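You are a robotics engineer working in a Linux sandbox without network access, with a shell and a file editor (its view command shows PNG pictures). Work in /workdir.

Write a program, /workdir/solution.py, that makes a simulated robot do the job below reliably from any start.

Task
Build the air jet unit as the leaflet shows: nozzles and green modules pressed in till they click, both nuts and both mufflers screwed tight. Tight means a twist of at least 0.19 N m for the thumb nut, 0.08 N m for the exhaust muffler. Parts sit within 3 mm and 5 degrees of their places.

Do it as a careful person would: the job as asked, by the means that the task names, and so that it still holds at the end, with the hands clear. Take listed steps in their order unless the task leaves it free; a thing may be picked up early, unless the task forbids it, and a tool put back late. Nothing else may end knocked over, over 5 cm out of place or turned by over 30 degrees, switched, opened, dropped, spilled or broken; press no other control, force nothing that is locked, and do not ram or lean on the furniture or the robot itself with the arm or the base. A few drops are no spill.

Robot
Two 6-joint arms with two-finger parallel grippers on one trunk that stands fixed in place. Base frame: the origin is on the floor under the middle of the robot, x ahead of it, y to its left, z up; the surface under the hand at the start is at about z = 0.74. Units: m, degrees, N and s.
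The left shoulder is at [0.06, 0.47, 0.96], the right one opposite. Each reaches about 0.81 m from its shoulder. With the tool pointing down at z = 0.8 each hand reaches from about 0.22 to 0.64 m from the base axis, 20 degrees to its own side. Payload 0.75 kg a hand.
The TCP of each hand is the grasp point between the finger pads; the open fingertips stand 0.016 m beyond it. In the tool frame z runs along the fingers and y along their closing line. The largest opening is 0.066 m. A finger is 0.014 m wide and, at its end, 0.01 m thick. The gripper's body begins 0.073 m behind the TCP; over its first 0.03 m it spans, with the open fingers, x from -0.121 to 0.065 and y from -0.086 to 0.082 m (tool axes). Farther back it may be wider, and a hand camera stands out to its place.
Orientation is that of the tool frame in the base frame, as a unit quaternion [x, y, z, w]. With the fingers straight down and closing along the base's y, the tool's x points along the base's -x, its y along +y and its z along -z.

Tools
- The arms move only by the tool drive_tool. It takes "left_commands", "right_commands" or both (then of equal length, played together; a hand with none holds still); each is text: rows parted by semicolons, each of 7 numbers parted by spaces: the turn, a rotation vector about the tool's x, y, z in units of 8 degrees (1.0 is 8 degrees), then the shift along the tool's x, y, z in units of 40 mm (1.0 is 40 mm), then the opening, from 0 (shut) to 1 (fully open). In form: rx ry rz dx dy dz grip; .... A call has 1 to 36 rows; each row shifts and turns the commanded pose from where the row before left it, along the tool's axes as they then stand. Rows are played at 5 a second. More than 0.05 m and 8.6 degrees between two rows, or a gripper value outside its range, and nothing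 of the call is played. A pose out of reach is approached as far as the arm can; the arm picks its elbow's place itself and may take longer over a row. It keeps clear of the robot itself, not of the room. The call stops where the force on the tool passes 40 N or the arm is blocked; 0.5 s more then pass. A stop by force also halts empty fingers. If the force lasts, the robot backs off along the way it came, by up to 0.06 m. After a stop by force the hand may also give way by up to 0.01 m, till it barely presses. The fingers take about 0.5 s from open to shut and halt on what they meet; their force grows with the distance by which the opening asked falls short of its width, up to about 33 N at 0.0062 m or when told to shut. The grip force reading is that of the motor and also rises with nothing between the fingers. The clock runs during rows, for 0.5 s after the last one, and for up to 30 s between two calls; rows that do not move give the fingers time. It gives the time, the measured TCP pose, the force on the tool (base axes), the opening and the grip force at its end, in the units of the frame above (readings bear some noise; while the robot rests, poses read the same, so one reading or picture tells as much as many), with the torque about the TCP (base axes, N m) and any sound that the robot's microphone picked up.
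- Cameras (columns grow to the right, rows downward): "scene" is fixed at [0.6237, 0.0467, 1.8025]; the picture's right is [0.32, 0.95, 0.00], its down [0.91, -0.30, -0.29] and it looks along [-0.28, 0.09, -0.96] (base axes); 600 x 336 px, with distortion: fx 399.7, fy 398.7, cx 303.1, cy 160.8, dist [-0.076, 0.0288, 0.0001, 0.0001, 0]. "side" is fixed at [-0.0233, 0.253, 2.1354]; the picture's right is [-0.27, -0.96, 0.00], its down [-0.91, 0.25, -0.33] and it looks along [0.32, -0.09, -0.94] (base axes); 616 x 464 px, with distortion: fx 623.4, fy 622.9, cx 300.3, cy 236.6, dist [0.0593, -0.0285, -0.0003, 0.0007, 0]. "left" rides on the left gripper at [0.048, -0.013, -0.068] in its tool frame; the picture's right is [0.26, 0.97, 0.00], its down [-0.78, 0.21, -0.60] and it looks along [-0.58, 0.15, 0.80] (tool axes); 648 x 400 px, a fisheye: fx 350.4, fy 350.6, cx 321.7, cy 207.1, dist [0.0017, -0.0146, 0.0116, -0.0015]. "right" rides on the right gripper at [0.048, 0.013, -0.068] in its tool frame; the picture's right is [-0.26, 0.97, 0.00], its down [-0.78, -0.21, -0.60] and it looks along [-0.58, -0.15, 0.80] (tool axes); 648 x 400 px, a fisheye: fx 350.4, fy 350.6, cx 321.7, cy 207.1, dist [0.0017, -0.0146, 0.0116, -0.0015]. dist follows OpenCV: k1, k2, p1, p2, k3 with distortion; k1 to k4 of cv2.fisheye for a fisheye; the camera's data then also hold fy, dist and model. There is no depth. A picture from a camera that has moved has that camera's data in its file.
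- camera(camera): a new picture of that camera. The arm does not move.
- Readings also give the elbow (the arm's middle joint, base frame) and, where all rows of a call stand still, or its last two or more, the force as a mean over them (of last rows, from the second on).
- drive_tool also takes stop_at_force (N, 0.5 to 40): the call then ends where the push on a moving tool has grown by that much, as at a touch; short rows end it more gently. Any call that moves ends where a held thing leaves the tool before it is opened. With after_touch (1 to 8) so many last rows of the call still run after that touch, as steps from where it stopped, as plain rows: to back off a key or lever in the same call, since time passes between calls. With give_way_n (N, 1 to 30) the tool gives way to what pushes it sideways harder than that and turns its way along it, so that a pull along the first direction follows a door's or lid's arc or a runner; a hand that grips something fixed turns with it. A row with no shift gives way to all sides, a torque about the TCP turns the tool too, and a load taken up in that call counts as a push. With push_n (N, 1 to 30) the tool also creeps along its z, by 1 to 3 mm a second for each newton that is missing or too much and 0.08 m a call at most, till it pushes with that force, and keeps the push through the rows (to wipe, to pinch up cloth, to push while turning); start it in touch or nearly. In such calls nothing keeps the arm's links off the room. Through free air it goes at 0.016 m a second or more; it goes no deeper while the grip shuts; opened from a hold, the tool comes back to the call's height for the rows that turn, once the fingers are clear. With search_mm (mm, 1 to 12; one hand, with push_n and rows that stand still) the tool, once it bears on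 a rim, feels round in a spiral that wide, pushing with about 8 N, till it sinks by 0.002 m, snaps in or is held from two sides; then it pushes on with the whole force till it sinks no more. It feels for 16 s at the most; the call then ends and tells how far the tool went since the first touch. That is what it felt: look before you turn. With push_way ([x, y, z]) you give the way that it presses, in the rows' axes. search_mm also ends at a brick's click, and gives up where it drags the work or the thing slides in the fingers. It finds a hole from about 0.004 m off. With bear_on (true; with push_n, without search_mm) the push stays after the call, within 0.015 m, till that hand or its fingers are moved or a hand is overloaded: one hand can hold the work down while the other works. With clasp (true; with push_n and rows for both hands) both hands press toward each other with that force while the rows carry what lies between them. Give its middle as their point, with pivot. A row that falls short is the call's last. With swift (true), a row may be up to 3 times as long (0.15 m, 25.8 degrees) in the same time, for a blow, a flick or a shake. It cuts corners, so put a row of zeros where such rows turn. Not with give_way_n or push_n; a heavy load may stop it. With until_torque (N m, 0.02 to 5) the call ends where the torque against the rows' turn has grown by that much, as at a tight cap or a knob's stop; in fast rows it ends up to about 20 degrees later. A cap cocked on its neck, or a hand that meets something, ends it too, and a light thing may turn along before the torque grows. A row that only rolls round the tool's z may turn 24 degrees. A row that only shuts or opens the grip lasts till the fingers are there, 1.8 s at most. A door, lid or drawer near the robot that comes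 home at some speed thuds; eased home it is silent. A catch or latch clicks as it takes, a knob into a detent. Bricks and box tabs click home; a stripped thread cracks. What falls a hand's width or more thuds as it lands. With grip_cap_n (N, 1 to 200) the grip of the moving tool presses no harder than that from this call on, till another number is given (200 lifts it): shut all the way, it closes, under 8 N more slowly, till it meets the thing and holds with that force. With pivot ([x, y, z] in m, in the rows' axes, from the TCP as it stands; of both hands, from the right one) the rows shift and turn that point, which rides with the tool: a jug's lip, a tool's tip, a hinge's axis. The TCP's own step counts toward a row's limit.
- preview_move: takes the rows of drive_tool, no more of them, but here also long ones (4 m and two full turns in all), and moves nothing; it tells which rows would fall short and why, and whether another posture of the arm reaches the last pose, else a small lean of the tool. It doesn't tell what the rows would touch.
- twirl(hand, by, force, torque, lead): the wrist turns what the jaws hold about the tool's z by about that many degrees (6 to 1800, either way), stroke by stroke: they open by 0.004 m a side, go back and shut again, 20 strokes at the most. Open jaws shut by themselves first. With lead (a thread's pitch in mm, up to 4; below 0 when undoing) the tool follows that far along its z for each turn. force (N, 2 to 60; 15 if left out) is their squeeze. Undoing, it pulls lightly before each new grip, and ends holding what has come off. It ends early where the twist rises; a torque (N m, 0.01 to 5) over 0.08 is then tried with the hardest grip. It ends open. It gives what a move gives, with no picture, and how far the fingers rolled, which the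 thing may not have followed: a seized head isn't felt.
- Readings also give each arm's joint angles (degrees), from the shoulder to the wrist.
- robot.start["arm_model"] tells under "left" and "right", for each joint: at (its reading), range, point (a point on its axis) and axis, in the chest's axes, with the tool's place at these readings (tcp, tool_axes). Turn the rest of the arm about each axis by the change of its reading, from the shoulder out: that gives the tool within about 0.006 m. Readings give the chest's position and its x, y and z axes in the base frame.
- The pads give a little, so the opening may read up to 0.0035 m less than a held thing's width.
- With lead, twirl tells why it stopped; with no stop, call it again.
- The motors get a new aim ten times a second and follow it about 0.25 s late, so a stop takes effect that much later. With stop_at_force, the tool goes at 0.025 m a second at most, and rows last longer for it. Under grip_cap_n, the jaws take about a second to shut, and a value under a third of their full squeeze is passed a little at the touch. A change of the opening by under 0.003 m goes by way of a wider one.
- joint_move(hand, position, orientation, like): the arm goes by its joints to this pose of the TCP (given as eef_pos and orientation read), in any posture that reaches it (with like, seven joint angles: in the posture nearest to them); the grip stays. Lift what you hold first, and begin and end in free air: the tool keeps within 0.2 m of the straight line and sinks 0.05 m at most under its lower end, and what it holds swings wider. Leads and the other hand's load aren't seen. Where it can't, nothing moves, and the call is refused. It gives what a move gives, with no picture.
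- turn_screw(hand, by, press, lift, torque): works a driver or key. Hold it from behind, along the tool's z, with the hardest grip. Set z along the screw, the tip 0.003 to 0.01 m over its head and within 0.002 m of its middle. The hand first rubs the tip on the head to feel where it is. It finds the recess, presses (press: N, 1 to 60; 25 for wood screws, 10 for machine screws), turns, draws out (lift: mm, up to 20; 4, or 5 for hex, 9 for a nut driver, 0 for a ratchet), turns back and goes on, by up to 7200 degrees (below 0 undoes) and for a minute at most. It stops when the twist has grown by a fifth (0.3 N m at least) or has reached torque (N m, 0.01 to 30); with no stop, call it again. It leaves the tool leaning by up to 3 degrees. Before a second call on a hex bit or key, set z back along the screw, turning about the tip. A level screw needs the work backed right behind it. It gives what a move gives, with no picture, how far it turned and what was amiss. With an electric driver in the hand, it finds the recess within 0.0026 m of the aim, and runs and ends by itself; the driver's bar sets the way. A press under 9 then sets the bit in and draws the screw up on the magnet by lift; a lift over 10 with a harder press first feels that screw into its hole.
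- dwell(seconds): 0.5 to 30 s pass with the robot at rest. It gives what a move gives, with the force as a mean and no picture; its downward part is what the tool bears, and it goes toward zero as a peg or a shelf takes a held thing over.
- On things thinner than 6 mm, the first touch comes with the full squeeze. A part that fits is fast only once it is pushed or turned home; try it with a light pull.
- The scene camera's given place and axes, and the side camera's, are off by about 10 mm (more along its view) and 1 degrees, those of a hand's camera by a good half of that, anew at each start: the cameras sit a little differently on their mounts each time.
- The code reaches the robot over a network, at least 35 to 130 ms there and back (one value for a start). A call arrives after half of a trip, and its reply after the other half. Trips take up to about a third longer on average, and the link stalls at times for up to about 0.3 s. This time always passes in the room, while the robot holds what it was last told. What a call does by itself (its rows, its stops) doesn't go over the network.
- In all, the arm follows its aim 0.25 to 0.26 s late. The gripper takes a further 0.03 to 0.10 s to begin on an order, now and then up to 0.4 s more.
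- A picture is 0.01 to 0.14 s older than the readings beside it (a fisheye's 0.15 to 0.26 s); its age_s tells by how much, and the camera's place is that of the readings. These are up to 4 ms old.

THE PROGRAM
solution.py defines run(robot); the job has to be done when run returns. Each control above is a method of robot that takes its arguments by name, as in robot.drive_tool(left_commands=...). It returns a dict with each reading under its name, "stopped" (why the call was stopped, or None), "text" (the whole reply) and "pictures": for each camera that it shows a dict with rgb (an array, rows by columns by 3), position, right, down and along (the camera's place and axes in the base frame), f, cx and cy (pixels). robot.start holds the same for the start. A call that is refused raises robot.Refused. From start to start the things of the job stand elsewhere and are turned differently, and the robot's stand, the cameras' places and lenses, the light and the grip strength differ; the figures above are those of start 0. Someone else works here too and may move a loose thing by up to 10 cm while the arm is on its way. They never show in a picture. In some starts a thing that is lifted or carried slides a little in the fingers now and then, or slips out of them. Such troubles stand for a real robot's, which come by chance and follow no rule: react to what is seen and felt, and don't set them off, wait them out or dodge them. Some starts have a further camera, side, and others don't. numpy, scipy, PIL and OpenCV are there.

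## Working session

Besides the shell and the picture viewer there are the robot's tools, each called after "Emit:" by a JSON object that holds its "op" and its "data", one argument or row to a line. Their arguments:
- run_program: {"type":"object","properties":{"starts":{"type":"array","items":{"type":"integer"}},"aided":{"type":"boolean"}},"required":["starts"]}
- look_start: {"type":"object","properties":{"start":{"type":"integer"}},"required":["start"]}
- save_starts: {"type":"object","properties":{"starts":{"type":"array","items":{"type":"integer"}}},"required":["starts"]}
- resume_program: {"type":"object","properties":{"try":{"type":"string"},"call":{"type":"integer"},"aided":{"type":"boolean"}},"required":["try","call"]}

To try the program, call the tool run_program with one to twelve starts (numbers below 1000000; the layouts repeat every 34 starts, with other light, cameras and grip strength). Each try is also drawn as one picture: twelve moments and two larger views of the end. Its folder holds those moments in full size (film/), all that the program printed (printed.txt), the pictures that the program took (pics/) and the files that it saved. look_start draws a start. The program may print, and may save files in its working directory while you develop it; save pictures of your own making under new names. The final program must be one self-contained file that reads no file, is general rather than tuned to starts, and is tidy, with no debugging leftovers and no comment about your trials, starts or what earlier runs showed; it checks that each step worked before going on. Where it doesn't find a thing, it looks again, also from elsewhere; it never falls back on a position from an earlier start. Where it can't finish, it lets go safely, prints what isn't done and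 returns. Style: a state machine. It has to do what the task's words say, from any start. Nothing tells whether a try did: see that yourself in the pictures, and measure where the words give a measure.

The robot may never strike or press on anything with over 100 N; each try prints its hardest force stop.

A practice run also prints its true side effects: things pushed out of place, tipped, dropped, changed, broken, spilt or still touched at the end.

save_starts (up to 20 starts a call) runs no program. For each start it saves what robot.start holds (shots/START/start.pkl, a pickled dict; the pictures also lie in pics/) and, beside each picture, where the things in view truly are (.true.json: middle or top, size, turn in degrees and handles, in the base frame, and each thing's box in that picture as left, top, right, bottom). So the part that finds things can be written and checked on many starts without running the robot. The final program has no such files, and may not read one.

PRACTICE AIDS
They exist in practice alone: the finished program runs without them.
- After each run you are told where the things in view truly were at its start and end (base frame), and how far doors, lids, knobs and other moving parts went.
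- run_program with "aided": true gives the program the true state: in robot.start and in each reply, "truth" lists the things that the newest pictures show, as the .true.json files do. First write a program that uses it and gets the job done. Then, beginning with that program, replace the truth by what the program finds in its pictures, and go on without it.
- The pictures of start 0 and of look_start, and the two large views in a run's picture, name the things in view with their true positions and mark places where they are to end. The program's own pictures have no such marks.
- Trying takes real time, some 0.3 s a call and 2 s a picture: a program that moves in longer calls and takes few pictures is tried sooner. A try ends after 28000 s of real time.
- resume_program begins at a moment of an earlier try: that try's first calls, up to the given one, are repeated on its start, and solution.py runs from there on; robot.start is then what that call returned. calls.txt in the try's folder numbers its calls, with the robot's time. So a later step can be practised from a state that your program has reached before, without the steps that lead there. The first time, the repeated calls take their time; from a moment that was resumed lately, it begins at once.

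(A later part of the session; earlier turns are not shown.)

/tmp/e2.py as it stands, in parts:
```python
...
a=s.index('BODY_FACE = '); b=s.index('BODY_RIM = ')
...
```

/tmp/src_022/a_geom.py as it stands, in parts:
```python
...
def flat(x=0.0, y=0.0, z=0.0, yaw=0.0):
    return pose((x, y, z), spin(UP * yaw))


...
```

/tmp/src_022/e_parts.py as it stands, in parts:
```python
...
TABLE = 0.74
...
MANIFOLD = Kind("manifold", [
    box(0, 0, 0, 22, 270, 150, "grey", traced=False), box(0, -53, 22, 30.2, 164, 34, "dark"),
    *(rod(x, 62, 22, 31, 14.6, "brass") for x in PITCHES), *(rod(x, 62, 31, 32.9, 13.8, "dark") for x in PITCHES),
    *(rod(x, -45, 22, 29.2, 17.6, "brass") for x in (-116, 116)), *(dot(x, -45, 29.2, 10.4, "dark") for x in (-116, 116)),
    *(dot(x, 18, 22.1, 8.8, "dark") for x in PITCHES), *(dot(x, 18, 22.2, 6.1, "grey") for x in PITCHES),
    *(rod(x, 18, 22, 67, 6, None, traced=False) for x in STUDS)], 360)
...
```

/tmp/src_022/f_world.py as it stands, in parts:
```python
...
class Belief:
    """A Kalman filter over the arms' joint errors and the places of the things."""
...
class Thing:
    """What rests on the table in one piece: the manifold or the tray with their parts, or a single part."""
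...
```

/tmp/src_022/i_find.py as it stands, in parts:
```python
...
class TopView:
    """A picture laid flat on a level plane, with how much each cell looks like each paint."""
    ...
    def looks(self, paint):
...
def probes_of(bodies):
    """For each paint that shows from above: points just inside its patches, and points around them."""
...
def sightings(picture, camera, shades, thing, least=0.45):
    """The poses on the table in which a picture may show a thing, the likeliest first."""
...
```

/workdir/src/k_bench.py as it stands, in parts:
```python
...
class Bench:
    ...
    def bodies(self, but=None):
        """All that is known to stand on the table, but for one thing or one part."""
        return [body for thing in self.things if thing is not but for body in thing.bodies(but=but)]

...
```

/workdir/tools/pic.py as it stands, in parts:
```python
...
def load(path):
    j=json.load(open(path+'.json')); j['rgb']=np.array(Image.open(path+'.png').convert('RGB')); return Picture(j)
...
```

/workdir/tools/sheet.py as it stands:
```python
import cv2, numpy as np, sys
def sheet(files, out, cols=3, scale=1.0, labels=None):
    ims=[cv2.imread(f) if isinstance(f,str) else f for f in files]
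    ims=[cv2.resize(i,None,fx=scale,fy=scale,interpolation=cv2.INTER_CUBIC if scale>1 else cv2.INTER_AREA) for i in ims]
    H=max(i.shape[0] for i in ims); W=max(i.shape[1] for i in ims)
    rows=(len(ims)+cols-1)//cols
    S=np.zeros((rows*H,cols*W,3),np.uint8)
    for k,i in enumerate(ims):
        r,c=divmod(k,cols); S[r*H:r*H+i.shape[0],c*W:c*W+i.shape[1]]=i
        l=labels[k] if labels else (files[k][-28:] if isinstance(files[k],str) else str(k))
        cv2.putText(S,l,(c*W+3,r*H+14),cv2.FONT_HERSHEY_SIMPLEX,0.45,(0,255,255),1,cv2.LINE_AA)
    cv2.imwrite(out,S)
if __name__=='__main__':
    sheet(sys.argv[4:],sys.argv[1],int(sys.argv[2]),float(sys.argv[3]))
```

Emit:
{"op": "run_program", "data": {
  "starts": [13,22,6,16]
}}

```text
start 13: the program ran to its end; ended at 543 s after 280 calls; force stops 0; side effects: none; picture: runs/024_start13/film.png
truly, at the start (base frame, m): valve manifold middle [0.331, 0.143, 0.773], turned -94.0 degrees; solenoid valve middle [0.346, 0.366, 0.756], turned 79.0 degrees; solenoid valve middle [0.267, 0.481, 0.756], turned -86.0 degrees; solenoid valve middle [0.256, 0.391, 0.756], turned 37.0 degrees; solenoid valve middle [0.468, 0.052, 0.756], turned -69.0 degrees; clamp bar middle [0.5, 0.298, 0.745], turned 111.0 degrees; driver module middle [0.32, -0.092, 0.764], turned -80.0 degrees; air nozzle middle [0.374, -0.083, 0.763], turned -170.0 degrees; driver module middle [0.328, -0.138, 0.764], turned -80.0 degrees; air nozzle middle [0.382, -0.128, 0.763], turned -170.0 degrees; driver module middle [0.335, -0.183, 0.764], turned -80.0 degrees; air nozzle middle [0.39, -0.174, 0.763], turned -170.0 degrees; driver module middle [0.343, -0.228, 0.764], turned -80.0 degrees; air nozzle middle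 [0.397, -0.219, 0.763], turned -170.0 degrees; thumb nut middle [0.565, -0.099, 0.748], turned 148.0 degrees; exhaust muffler middle [0.427, -0.097, 0.765], turned -170.0 degrees
truly, at the end (base frame, m): valve manifold middle [0.331, 0.143, 0.773], turned -94.0 degrees; solenoid valve middle [0.346, 0.366, 0.756], turned 79.0 degrees; solenoid valve middle [0.333, 0.479, 0.756], turned -90.0 degrees; solenoid valve middle [0.55, 0.358, 0.756], turned 75.0 degrees; solenoid valve middle [0.468, 0.052, 0.756], turned -69.0 degrees; clamp bar middle [0.5, 0.298, 0.745], turned 111.0 degrees; driver module middle [0.32, -0.092, 0.764], turned -80.0 degrees; air nozzle middle [0.374, -0.083, 0.763], turned -170.0 degrees; driver module middle [0.328, -0.138, 0.764], turned -80.0 degrees; air nozzle middle [0.382, -0.128, 0.763], turned -170.0 degrees; driver module middle [0.335, -0.183, 0.764], turned -80.0 degrees; air nozzle middle [0.39, -0.174, 0.763], turned -170.0 degrees; driver module middle [0.343, -0.228, 0.764], turned -80.0 degrees; air nozzle middle [0.397, -0.219, 0.763], turned -170.0 degrees; thumb nut middle [0.565, -0.099, 0.748], turned 148.0 degrees; exhaust muffler middle [0.427, -0.097, 0.765], turned -170.0 degrees
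TRIAL nut r 724 calls 27 found r724 lean0 yaw-73
cannot bring
TRIAL nut r 734 calls 43 found r734 lean0 yaw69 haul48(16.6) found r677 lean0 yaw-61
cannot bring

start 22: the program ran to its end; ended at 1042 s after 505 calls; force stops 0; side effects: none; picture: runs/024_start22/film.png
truly, at the start (base frame, m): valve manifold middle [0.293, 0.192, 0.773], turned -92.0 degrees; solenoid valve middle [0.349, 0.431, 0.756], turned 49.0 degrees; solenoid valve middle [0.469, 0.553, 0.756], turned 163.0 degrees; solenoid valve middle [0.231, 0.431, 0.756], turned 14.0 degrees; solenoid valve middle [0.321, 0.511, 0.756], turned -135.0 degrees; clamp bar middle [0.451, 0.351, 0.745], turned -71.0 degrees; driver module middle [0.286, -0.009, 0.764], turned -102.0 degrees; air nozzle middle [0.34, -0.02, 0.763], turned 168.0 degrees; driver module middle [0.277, -0.054, 0.764], turned -102.0 degrees; air nozzle middle [0.331, -0.066, 0.763], turned 168.0 degrees; driver module middle [0.268, -0.099, 0.764], turned -102.0 degrees; air nozzle middle [0.322, -0.111, 0.763], turned 168.0 degrees; driver module middle [0.258, -0.145, 0.764], turned -102.0 degrees; air nozzle middle [0.312, -0.156, 0.763], turned 168.0 degrees; thumb nut middle [0.561, 0.286, 0.748], turned -44.0 degrees; exhaust muffler middle [0.385, -0.053, 0.765], turned 168.0 degrees
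truly, at the end (base frame, m): valve manifold middle [0.293, 0.192, 0.773], turned -92.0 degrees; solenoid valve middle [0.349, 0.431, 0.756], turned 49.0 degrees; solenoid valve middle [0.469, 0.553, 0.756], turned 163.0 degrees; solenoid valve middle [0.231, 0.431, 0.756], turned 14.0 degrees; solenoid valve middle [0.321, 0.511, 0.756], turned -135.0 degrees; clamp bar middle [0.451, 0.351, 0.745], turned -71.0 degrees; driver module middle [0.286, -0.009, 0.764], turned -102.0 degrees; air nozzle middle [0.34, -0.02, 0.763], turned 168.0 degrees; driver module middle [0.277, -0.054, 0.764], turned -102.0 degrees; air nozzle middle [0.331, -0.066, 0.763], turned 168.0 degrees; driver module middle [0.268, -0.099, 0.764], turned -102.0 degrees; air nozzle middle [0.322, -0.111, 0.763], turned 168.0 degrees; driver module middle [0.258, -0.145, 0.764], turned -102.0 degrees; air nozzle middle [0.312, -0.156, 0.763], turned 168.0 degrees; thumb nut middle [0.561, 0.286, 0.748], turned -44.0 degrees; exhaust muffler middle [0.385, -0.053, 0.765], turned 168.0 degrees
SETBACK call 50 survey the manifold was not found
SETBACK call 97 survey the manifold was not found
SETBACK call 139 survey the manifold was not found
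SETBACK call 181 survey the manifold was not found
SETBACK call 228 survey the manifold was not found
SETBACK call 270 survey the manifold was not found
SETBACK call 317 survey the manifold was not found
SETBACK call 364 survey the manifold was not found
SETBACK call 411 survey the manifold was not found
SETBACK call 458 survey the manifold was not found
SETBACK call 505 survey the manifold was not found
Traceback (most recent call last):
  File "solution.py", line 1804, in run
    state = state()
  File "solution.py", line 2438, in give_up
    say("FAILED", self.task.kind.name, self.why, *self.trace)
                                                  ^^^^^^^^^^
AttributeError: 'Trial' object has no attribute 'trace'. Did you mean: 'place'?

SETBACK call 505 give_up 'Trial' object has no attribute 'trace'

start 6: the program ran to its end; ended at 399 s after 198 calls; force stops 0; side effects: none; picture: runs/024_start6/film.png
truly, at the start (base frame, m): valve manifold middle [0.354, 0.148, 0.773], turned 90.0 degrees; solenoid valve middle [0.551, 0.304, 0.756], turned 47.0 degrees; solenoid valve middle [0.368, 0.494, 0.756], turned 156.0 degrees; solenoid valve middle [0.385, 0.386, 0.756], turned -137.0 degrees; solenoid valve middle [0.467, 0.423, 0.756], turned 27.0 degrees; clamp bar middle [0.521, 0.142, 0.745], turned 123.0 degrees; driver module middle [0.282, -0.118, 0.764], turned -64.0 degrees; air nozzle middle [0.331, -0.094, 0.763], turned -154.0 degrees; driver module middle [0.302, -0.159, 0.764], turned -64.0 degrees; air nozzle middle [0.351, -0.135, 0.763], turned -154.0 degrees; driver module middle [0.322, -0.201, 0.764], turned -64.0 degrees; air nozzle middle [0.371, -0.177, 0.763], turned -154.0 degrees; driver module middle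 [0.342, -0.242, 0.764], turned -64.0 degrees; air nozzle middle [0.392, -0.218, 0.763], turned -154.0 degrees; thumb nut middle [0.561, -0.159, 0.748], turned -136.0 degrees; exhaust muffler middle [0.386, -0.093, 0.765], turned -154.0 degrees
truly, at the end (base frame, m): valve manifold middle [0.354, 0.148, 0.773], turned 90.0 degrees; solenoid valve middle [0.551, 0.304, 0.756], turned 47.0 degrees; solenoid valve middle [0.355, 0.481, 0.756], turned 91.0 degrees; solenoid valve middle [0.385, 0.386, 0.756], turned -137.0 degrees; solenoid valve middle [0.467, 0.423, 0.756], turned 27.0 degrees; clamp bar middle [0.521, 0.142, 0.745], turned 123.0 degrees; driver module middle [0.282, -0.118, 0.764], turned -64.0 degrees; air nozzle middle [0.331, -0.094, 0.763], turned -154.0 degrees; driver module middle [0.302, -0.159, 0.764], turned -64.0 degrees; air nozzle middle [0.351, -0.135, 0.763], turned -154.0 degrees; driver module middle [0.322, -0.201, 0.764], turned -64.0 degrees; air nozzle middle [0.371, -0.177, 0.763], turned -154.0 degrees; driver module middle [0.342, -0.242, 0.764], turned -64.0 degrees; air nozzle middle [0.392, -0.218, 0.763], turned -154.0 degrees; thumb nut middle [0.561, -0.159, 0.748], turned -136.0 degrees; exhaust muffler middle [0.386, -0.093, 0.765], turned -154.0 degrees
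TRIAL nut r 724 calls 24 found r724 lean0 yaw-59
cannot bring
cannot bring
cannot bring
no corridor 60.45

start 16: the program ran to its end; ended at 247 s after 118 calls; force stops 0; side effects: none; picture: runs/024_start16/film.png
truly, at the start (base frame, m): valve manifold middle [0.346, 0.166, 0.773], turned -74.0 degrees; solenoid valve middle [0.528, 0.427, 0.756], turned 22.0 degrees; solenoid valve middle [0.439, 0.365, 0.756], turned 44.0 degrees; solenoid valve middle [0.513, 0.02, 0.756], turned -47.0 degrees; solenoid valve middle [0.332, 0.426, 0.756], turned -105.0 degrees; clamp bar middle [0.461, 0.529, 0.745], turned 175.0 degrees; driver module middle [0.282, -0.11, 0.764], turned -60.0 degrees; air nozzle middle [0.33, -0.083, 0.763], turned -150.0 degrees; driver module middle [0.305, -0.15, 0.764], turned -60.0 degrees; air nozzle middle [0.353, -0.123, 0.763], turned -150.0 degrees; driver module middle [0.328, -0.19, 0.764], turned -60.0 degrees; air nozzle middle [0.375, -0.163, 0.763], turned -150.0 degrees; driver module middle [0.35, -0.23, 0.764], turned -60.0 degrees; air nozzle middle [0.398, -0.203, 0.763], turned -150.0 degrees; thumb nut middle [0.519, 0.252, 0.748], turned 115.0 degrees; exhaust muffler middle [0.384, -0.078, 0.765], turned -150.0 degrees
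truly, at the end (base frame, m): valve manifold middle [0.346, 0.166, 0.773], turned -74.0 degrees; solenoid valve middle [0.528, 0.427, 0.756], turned 22.0 degrees; solenoid valve middle [0.439, 0.365, 0.756], turned 44.0 degrees; solenoid valve middle [0.513, 0.02, 0.756], turned -47.0 degrees; solenoid valve middle [0.608, 0.457, 0.756], turned -91.0 degrees; clamp bar middle [0.461, 0.529, 0.745], turned 175.0 degrees; driver module middle [0.282, -0.11, 0.764], turned -60.0 degrees; air nozzle middle [0.33, -0.083, 0.763], turned -150.0 degrees; driver module middle [0.305, -0.15, 0.764], turned -60.0 degrees; air nozzle middle [0.353, -0.123, 0.763], turned -150.0 degrees; driver module middle [0.328, -0.19, 0.764], turned -60.0 degrees; air nozzle middle [0.375, -0.163, 0.763], turned -150.0 degrees; driver module middle [0.35, -0.23, 0.764], turned -60.0 degrees; air nozzle middle [0.398, -0.203, 0.763], turned -150.0 degrees; thumb nut middle [0.484, 0.219, 0.748], turned 177.0 degrees; exhaust muffler middle [0.384, -0.078, 0.765], turned -150.0 degrees
cannot bring
cannot bring
no corridor 60.27
no corridor 60.26
no corridor 60.29
```

```bash
cd /workdir; ls -d runs/*_start22 runs/*_start56 2>/dev/null; grep -v "^      J" runs/024_start22/log.txt | head -50 | cut -c1-130; python3 tools/sheet.py /tmp/a.png 3 0.66 runs/024_start22/film/00_0s.png runs/024_start22/o001_p.jpg runs/024_start22/o002_p.jpg runs/024_start22/o003_p.jpg runs/024_start22/o004_p.jpg runs/024_start22/o005_p.jpg
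```

```text
runs/008_start22
runs/024_start22
STATE survey call 2 t 1.6 fit nozzle
   sighted manifold 0.46 0.58 0.36 80.0
   detour [-0.26 -0.22 -0.18 -0.14 -0.1  -0.06 -0.01 -0.01 -0.   -0.    0.01 -0.01 -0.  ]
   pic 1 call 11 left
   sighted manifold 0.38 0.59 0.34 85.0
   obs manifold 0.1 36 [ 8.05 -4.38 12.19] [-1.93 -1.55  8.74]
   obs manifold 0.1 34 [ -0.58 -33.45   7.52] [-3.3  -0.54  7.23]
   detour [-0.   -0.01  0.01 -0.   -0.   -0.01 -0.01 -0.06 -0.1  -0.14 -0.18 -0.22 -0.26]
   sighted manifold 0.46 0.58 0.36 80.0
   detour [-0.26 -0.22 -0.18 -0.14 -0.1  -0.06 -0.01  0.   -0.   -0.    0.01  0.   -0.  ]
   pic 2 call 18 left
   obs manifold 0.09 30 [ 13.37 -51.06  12.02] [-4.27 -2.19  8.79]
   detour [ 0.    0.    0.01 -0.   -0.    0.   -0.01 -0.06 -0.1  -0.14 -0.18 -0.22 -0.26]
   pic 3 call 23 right
   pic 4 call 28 left
   pic 5 call 31 left
   pic 6 call 34 left
   detour [-0.26 -0.22 -0.19 -0.15 -0.1  -0.05 -0.01 -0.02  0.02  0.    0.03  0.02 -0.  ]
   pic 7 call 39 right
   detour [-0.01  0.02  0.03  0.01  0.02 -0.01 -0.01 -0.05 -0.1  -0.15 -0.19 -0.22 -0.26]
   detour [-0.26 -0.23 -0.2  -0.16 -0.13 -0.1  -0.07 -0.04 -0.01  0.01 -0.01  0.01 -0.  ]
   pic 8 call 44 left
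   detour [-0.01  0.    0.01  0.01  0.01  0.01  0.01  0.01  0.01  0.01  0.01  0.01 -0.01]
   pic 9 call 47 left
   detour [-0.01  0.    0.01  0.01  0.02  0.02  0.02  0.01  0.01  0.02  0.02  0.01 -0.01]
   pic 10 call 50 left
SETBACK call 50 survey the manifold was not found
STATE recover call 50 t 101.3 fit nozzle
STATE survey call 51 t 103.1 fit nozzle
   detour [-0.02  0.01 -0.02 -0.03 -0.   -0.   -0.   -0.03 -0.07 -0.12 -0.17 -0.22 -0.26]
   sighted manifold 0.46 0.58 0.36 80.0
   detour [-0.26 -0.22 -0.18 -0.14 -0.1  -0.06 -0.01  0.   -0.   -0.    0.01  0.   -0.  ]
   pic 11 call 58 left
   obs manifold 0.14 44 [ 50.71 -31.69  -2.75] [-3.06 -5.42  0.61]
   detour [-0.    0.    0.01 -0.   -0.    0.   -0.01 -0.06 -0.1  -0.14 -0.18 -0.22 -0.26]
   sighted manifold 0.46 0.58 0.36 80.0
   detour [-0.26 -0.22 -0.18 -0.14 -0.1  -0.06 -0.01 -0.01 -0.   -0.    0.01 -0.   -0.  ]
   pic 12 call 65 left
   sighted manifold 0.38 0.59 0.36 90.0
   obs manifold 0.15 49 [ 41.84 -26.93  -6.67] [-1.6  -4.36 -0.1 ]
   obs manifold 0.1 36 [ 24.98 -38.94  -6.73] [-2.55 -2.65  7.96]
   detour [ 0.   -0.01  0.01 -0.   -0.   -0.01 -0.01 -0.06 -0.1  -0.14 -0.18 -0.22 -0.26]
   pic 13 call 70 right
   pic 14 call 75 left
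   pic 15 call 78 left
   pic 16 call 81 left
   detour [-0.26 -0.22 -0.18 -0.14 -0.09 -0.04 -0.   -0.   -0.    0.02  0.05  0.02 -0.01]
   pic 17 call 86 right
   detour [-0.01  0.02  0.05  0.02 -0.   -0.   -0.   -0.05 -0.09 -0.14 -0.18 -0.22 -0.26]
   detour [-0.26 -0.22 -0.18 -0.15 -0.11 -0.07 -0.04  0.   -0.    0.01 -0.01  0.01 -0.01]
```

View /tmp/a.png

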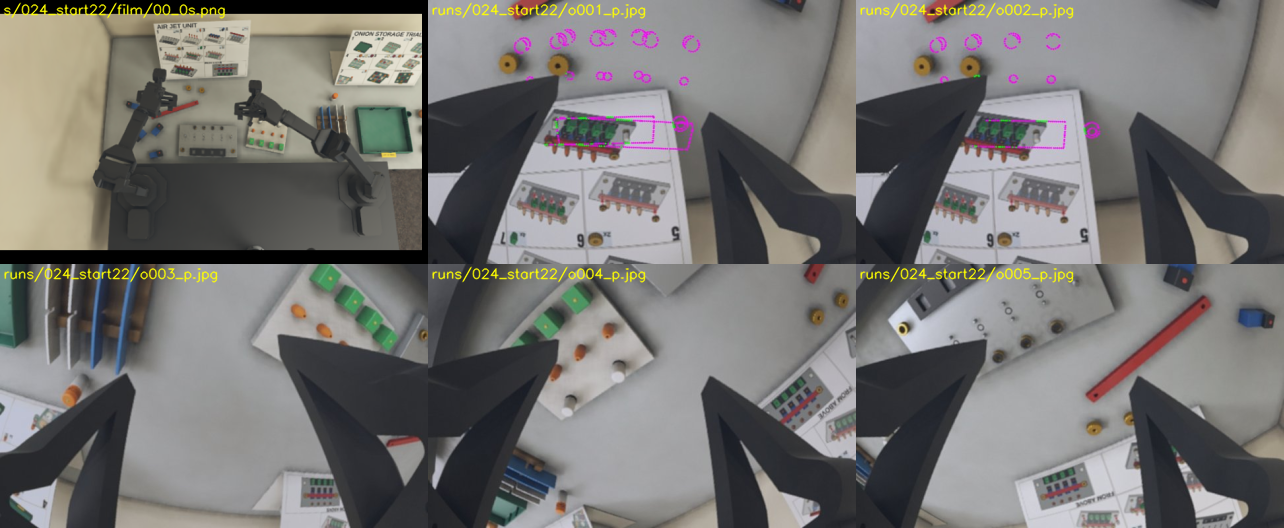

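```bash
cd /workdir; ls runs/024_start22/pics | head -8; cat tools/pic.py; cat > /tmp/s22.py <<'E'
import sys,glob,json; sys.path[:0]=['/workdir/src','/workdir/tools']
from j_plan import *
from pic import *
f=sorted(glob.glob('/workdir/runs/024_start22/pics/*scene.png'))
print(f[:3])
E
python3 /tmp/s22.py
```

```text
000_left.json
000_left.png
000_right.json
000_right.png
000_scene.json
000_scene.png
000_side.json
000_side.png
import sys,json,glob; sys.path[:0]=['/workdir/src','/workdir/tools']
from k_bench import *
from PIL import Image
from sheet import sheet
def load(path):
    j=json.load(open(path+'.json')); j['rgb']=np.array(Image.open(path+'.png').convert('RGB')); return Picture(j)
def pics(run,cam=''):
    return sorted((p[:-4] for p in glob.glob(f'/workdir/runs/{run}/pics/*{cam}.png')),key=lambda p:int(p.split('/')[-1].split('_')[0]))
def flatview(p,known=np.zeros((0,3))):
    v=TopView(p,p.given,TABLE)
    t=bare_table(v,known)
    im=np.clip(v.rgb[...,::-1]*255*v.seen[...,None],0,255).astype(np.uint8).copy()
    c,_=cv2.findContours(t,cv2.RETR_LIST,cv2.CHAIN_APPROX_NONE); cv2.drawContours(im,c,-1,(0,255,255),1)
    return np.ascontiguousarray(im[::-1,::-1])
import re
KINDS={k.name:k for k in (NOZZLE,VALVE,BAR,NUT,MODULE,MUFFLER,MANIFOLD,TRAY)}
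def nums(l): return np.array(re.findall(r'-?\d+\.?\d*(?:e-?\d+)?',l),float)
def shot_of(run,number):
    """picture, approximate true camera pose, tool, width, manifold pose for the run's hand picture of that number"""
    L=open(f'/workdir/runs/{run}/log.txt').read().split('\n')
    mounts={l.split()[1]:nominal_mount(SIDES[l.split()[1]])@nudge(nums(l)[1:]*np.repeat([MM,DEG],3)) for l in L if l.startswith('mount')}
    o=nums([l for l in L if l.startswith('offsets')][-1]); off=dict(left=o[:6]*DEG,right=o[6:12]*DEG)
    yaw=nums([l for l in L if l.startswith('found manifold')][0])[2]*DEG
    k=next(i for i,l in enumerate(L) if l.startswith('   pic %d '%number)); hand=L[k].split()[-1]
    j=[l for l in L[:k] if re.match(r' +J \d+ '+hand[0],l)][-1]; v=nums(j)
    tool=forward(np.array([.06,.47*SIDES[hand],.96]),v[2:8]*DEG+off[hand])
    P=[p for p in pics(run) if p.endswith(('left','right')) and not p.split('/')[-1].startswith('000')]
    return load(P[number-1]),tool@mounts[hand],tool,v[-1]*MM,flat(o[12]*MM,o[13]*MM,TABLE,yaw),mounts[hand]
def unit_bodies(at,upto): return [Body(MANIFOLD.solids,at)]+[Body(k.solids,at@s) for k,s in UNIT_SEATS[:upto]]
['/workdir/runs/024_start22/pics/000_scene.png', '/workdir/runs/024_start22/pics/010_scene.png', '/workdir/runs/024_start22/pics/019_scene.png']
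```

```bash
cd /workdir; cat > /tmp/s22.py <<'E'
import sys,glob,json; sys.path[:0]=['/workdir/src','/workdir/tools']
from pic import *
import i_find; i_find.log=print
p=load('/workdir/runs/024_start22/pics/010_scene')
t=Thing(Belief(),MANIFOLD,[])
probes,z=probes_of(t.bodies(flat(z=TABLE))); print({k:v[0] for k,v in probes.items()},z)
v=TopView(p,p.given,z-.003)
sightings(p,p.given,(),t,0.15)
c=lambda a:cv2.resize(np.ascontiguousarray((np.clip(a,0,1)*255).astype(np.uint8)[20:260,200:480][::-1,::-1]),None,fx=1.5,fy=1.5)
g=lambda a:np.dstack([a]*3)
top=np.hstack([c(v.rgb[...,::-1]),c(g(v.looks('dark'))),c(g(v.looks('brass')))])
raw=cv2.imread('/workdir/runs/024_start22/pics/010_scene.png'); raw=cv2.resize(raw,(top.shape[1],int(raw.shape[0]*top.shape[1]/raw.shape[1])))
cv2.imwrite('/tmp/a.png',np.vstack([raw,top]))
E
python3 /tmp/s22.py
```

```text
{'brass': 13.19090595827292, 'dark': 47.45524207081869} 0.7702573440988564
   sighted manifold 0.4613955272569382 0.5799751495930582 0.35957606315443186 80.0
   sighted manifold 0.3770280382681779 0.6811996447053537 0.28866884997597503 265.0
   sighted manifold 0.3734325826505143 0.8520248504069418 0.3724239368455681 260.0
```

View /tmp/a.png

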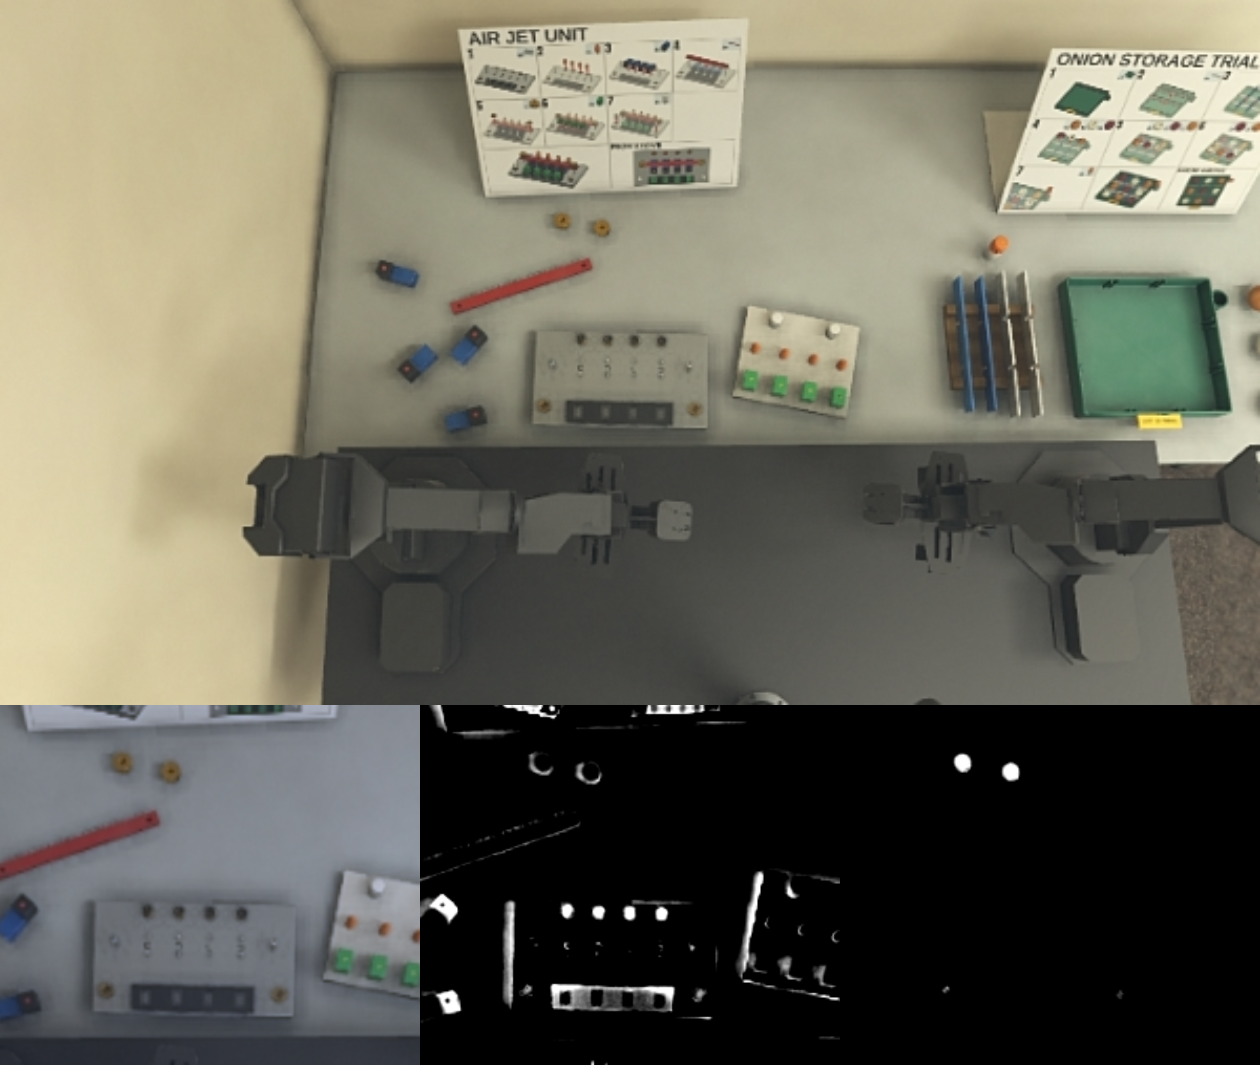

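```bash
cd /workdir; wc -l src/*; cat build.py; cat src/head.txt; cat src/_dev.py
```

```text
      0 src/__pycache__
     40 src/_dev.py
    153 src/a_geom.py
    225 src/b_vision.py
     75 src/c_kin.py
     56 src/d_hand.py
     57 src/e_parts.py
     88 src/f_world.py
    200 src/g_arm.py
     75 src/h_sight.py
      5 src/head.txt
    136 src/i_find.py
     91 src/i_lost.py
    284 src/j_plan.py
    276 src/k_bench.py
    615 src/l_job.py
   2376 total
"""Concatenates src/ into solution.py; without --final the lines marked DEV stay in."""
import sys,glob,re
final='--final' in sys.argv
out=[]
head=open('/workdir/src/head.txt').read()
for f in sorted(glob.glob('/workdir/src/[a-z]_*.py')):
    lines=[l for l in open(f).read().split('\n') if not re.match(r'from [a-z]?_\w+ import \*',l)]
    if final: lines=[l for l in lines if not l.endswith('# DEV')]
    out.append('\n'.join(lines).strip('\n'))
text=head+('' if final else open('/workdir/src/_dev.py').read()+'\n')+'\n\n\n'.join(out)+'\n'
extra=[a for a in sys.argv[1:] if a.endswith('.py')]
for e in extra: text+='\n\n'+open(e).read()
open('/workdir/solution.py','w').write(text)
compile(text,'solution.py','exec');print(len(text.split('\n')),'lines')
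"""Builds the air jet unit: nozzles, valves, clamp bar, thumb nuts, driver modules, mufflers.

The parts are found by their colours and placed by laying their known shapes on the hand cameras' pictures.
The same fits tell the arms' joint errors. A part that the seating hand can't reach is passed on by way of the table.
"""
import pickle, time, os
import numpy as np, cv2
DATA = []
np.set_printoptions(suppress=True, linewidth=200)
LOG = {}
def log(*a):
    if 'f' not in LOG: LOG['f'] = open('log.txt', 'w')
    print(*[np.round(x, 2) if isinstance(x, (np.ndarray, float, np.floating)) else x for x in a], file=LOG['f'], flush=True)
def say(*a):
    log(*a); print(*[np.round(x, 2) if isinstance(x, (np.ndarray, float, np.floating)) else x for x in a], flush=True)
def extra(reply):
    return ' | '.join(l for l in reply['text'].split('\n') if l and not l.startswith(('left_', 'right_', 'chest', 't:', 'left joints', 'right joints', 'truth')))
COUNT = [0]
def overlay(picture, tag, scale=1.0):
    im = np.clip(picture.rgb[..., ::-1] * 255, 0, 255).astype(np.uint8)
    if scale != 1: im = cv2.resize(im, None, fx=scale, fy=scale, interpolation=cv2.INTER_CUBIC)
    im = np.ascontiguousarray(im)
    for pixels, good in picture.marks:
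        for u, k in zip(pixels, good):
            cv2.circle(im, tuple(int(v) for v in ((u + .5) * scale - .5) * 16), 12, (0, 255, 0) if k else (255, 0, 255), -1, cv2.LINE_AA, 4)
    if tag: cv2.imwrite('o%03d_%s.jpg' % (getattr(picture, 'number', 0), tag), im, [1, 85])
    return im
class Spy:
    """Counts calls and keeps what is needed to look at the pictures offline."""
    def __init__(s, robot): s.r, s.start, s.n, s.t, s.truth = robot, robot.start, 0, 0, None
    def __getattr__(s, name):
        f = getattr(s.r, name)
        def call(**k):
            r = f(**k); s.n += 1; s.t = r.get('t', s.t); s.truth = r.get('truth', s.truth)
            if 'heard' in r['text']: log('      [%d]' % s.n, [l for l in r['text'].split('\n') if 'heard' in l])
            return r
        return call
SHOTS = []
def shot(arm, picture):
    if SHOTS: overlay(SHOTS.pop(), 'p')
    COUNT[0] += 1; picture.number = COUNT[0]; SHOTS.append(picture)
    log('   pic', picture.number, 'call', arm.robot.n if hasattr(arm.robot, 'n') else 0, arm.name)
def dump(job):
    b = job.bench
    pickle.dump(dict(overview=b.overview.__dict__, error=b.overview_error, known=b.known, things=[(t.kind.name, t.at()) for t in b.things]), open('bench.pkl', 'wb'))wc: src/__pycache__: Is a directory
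```

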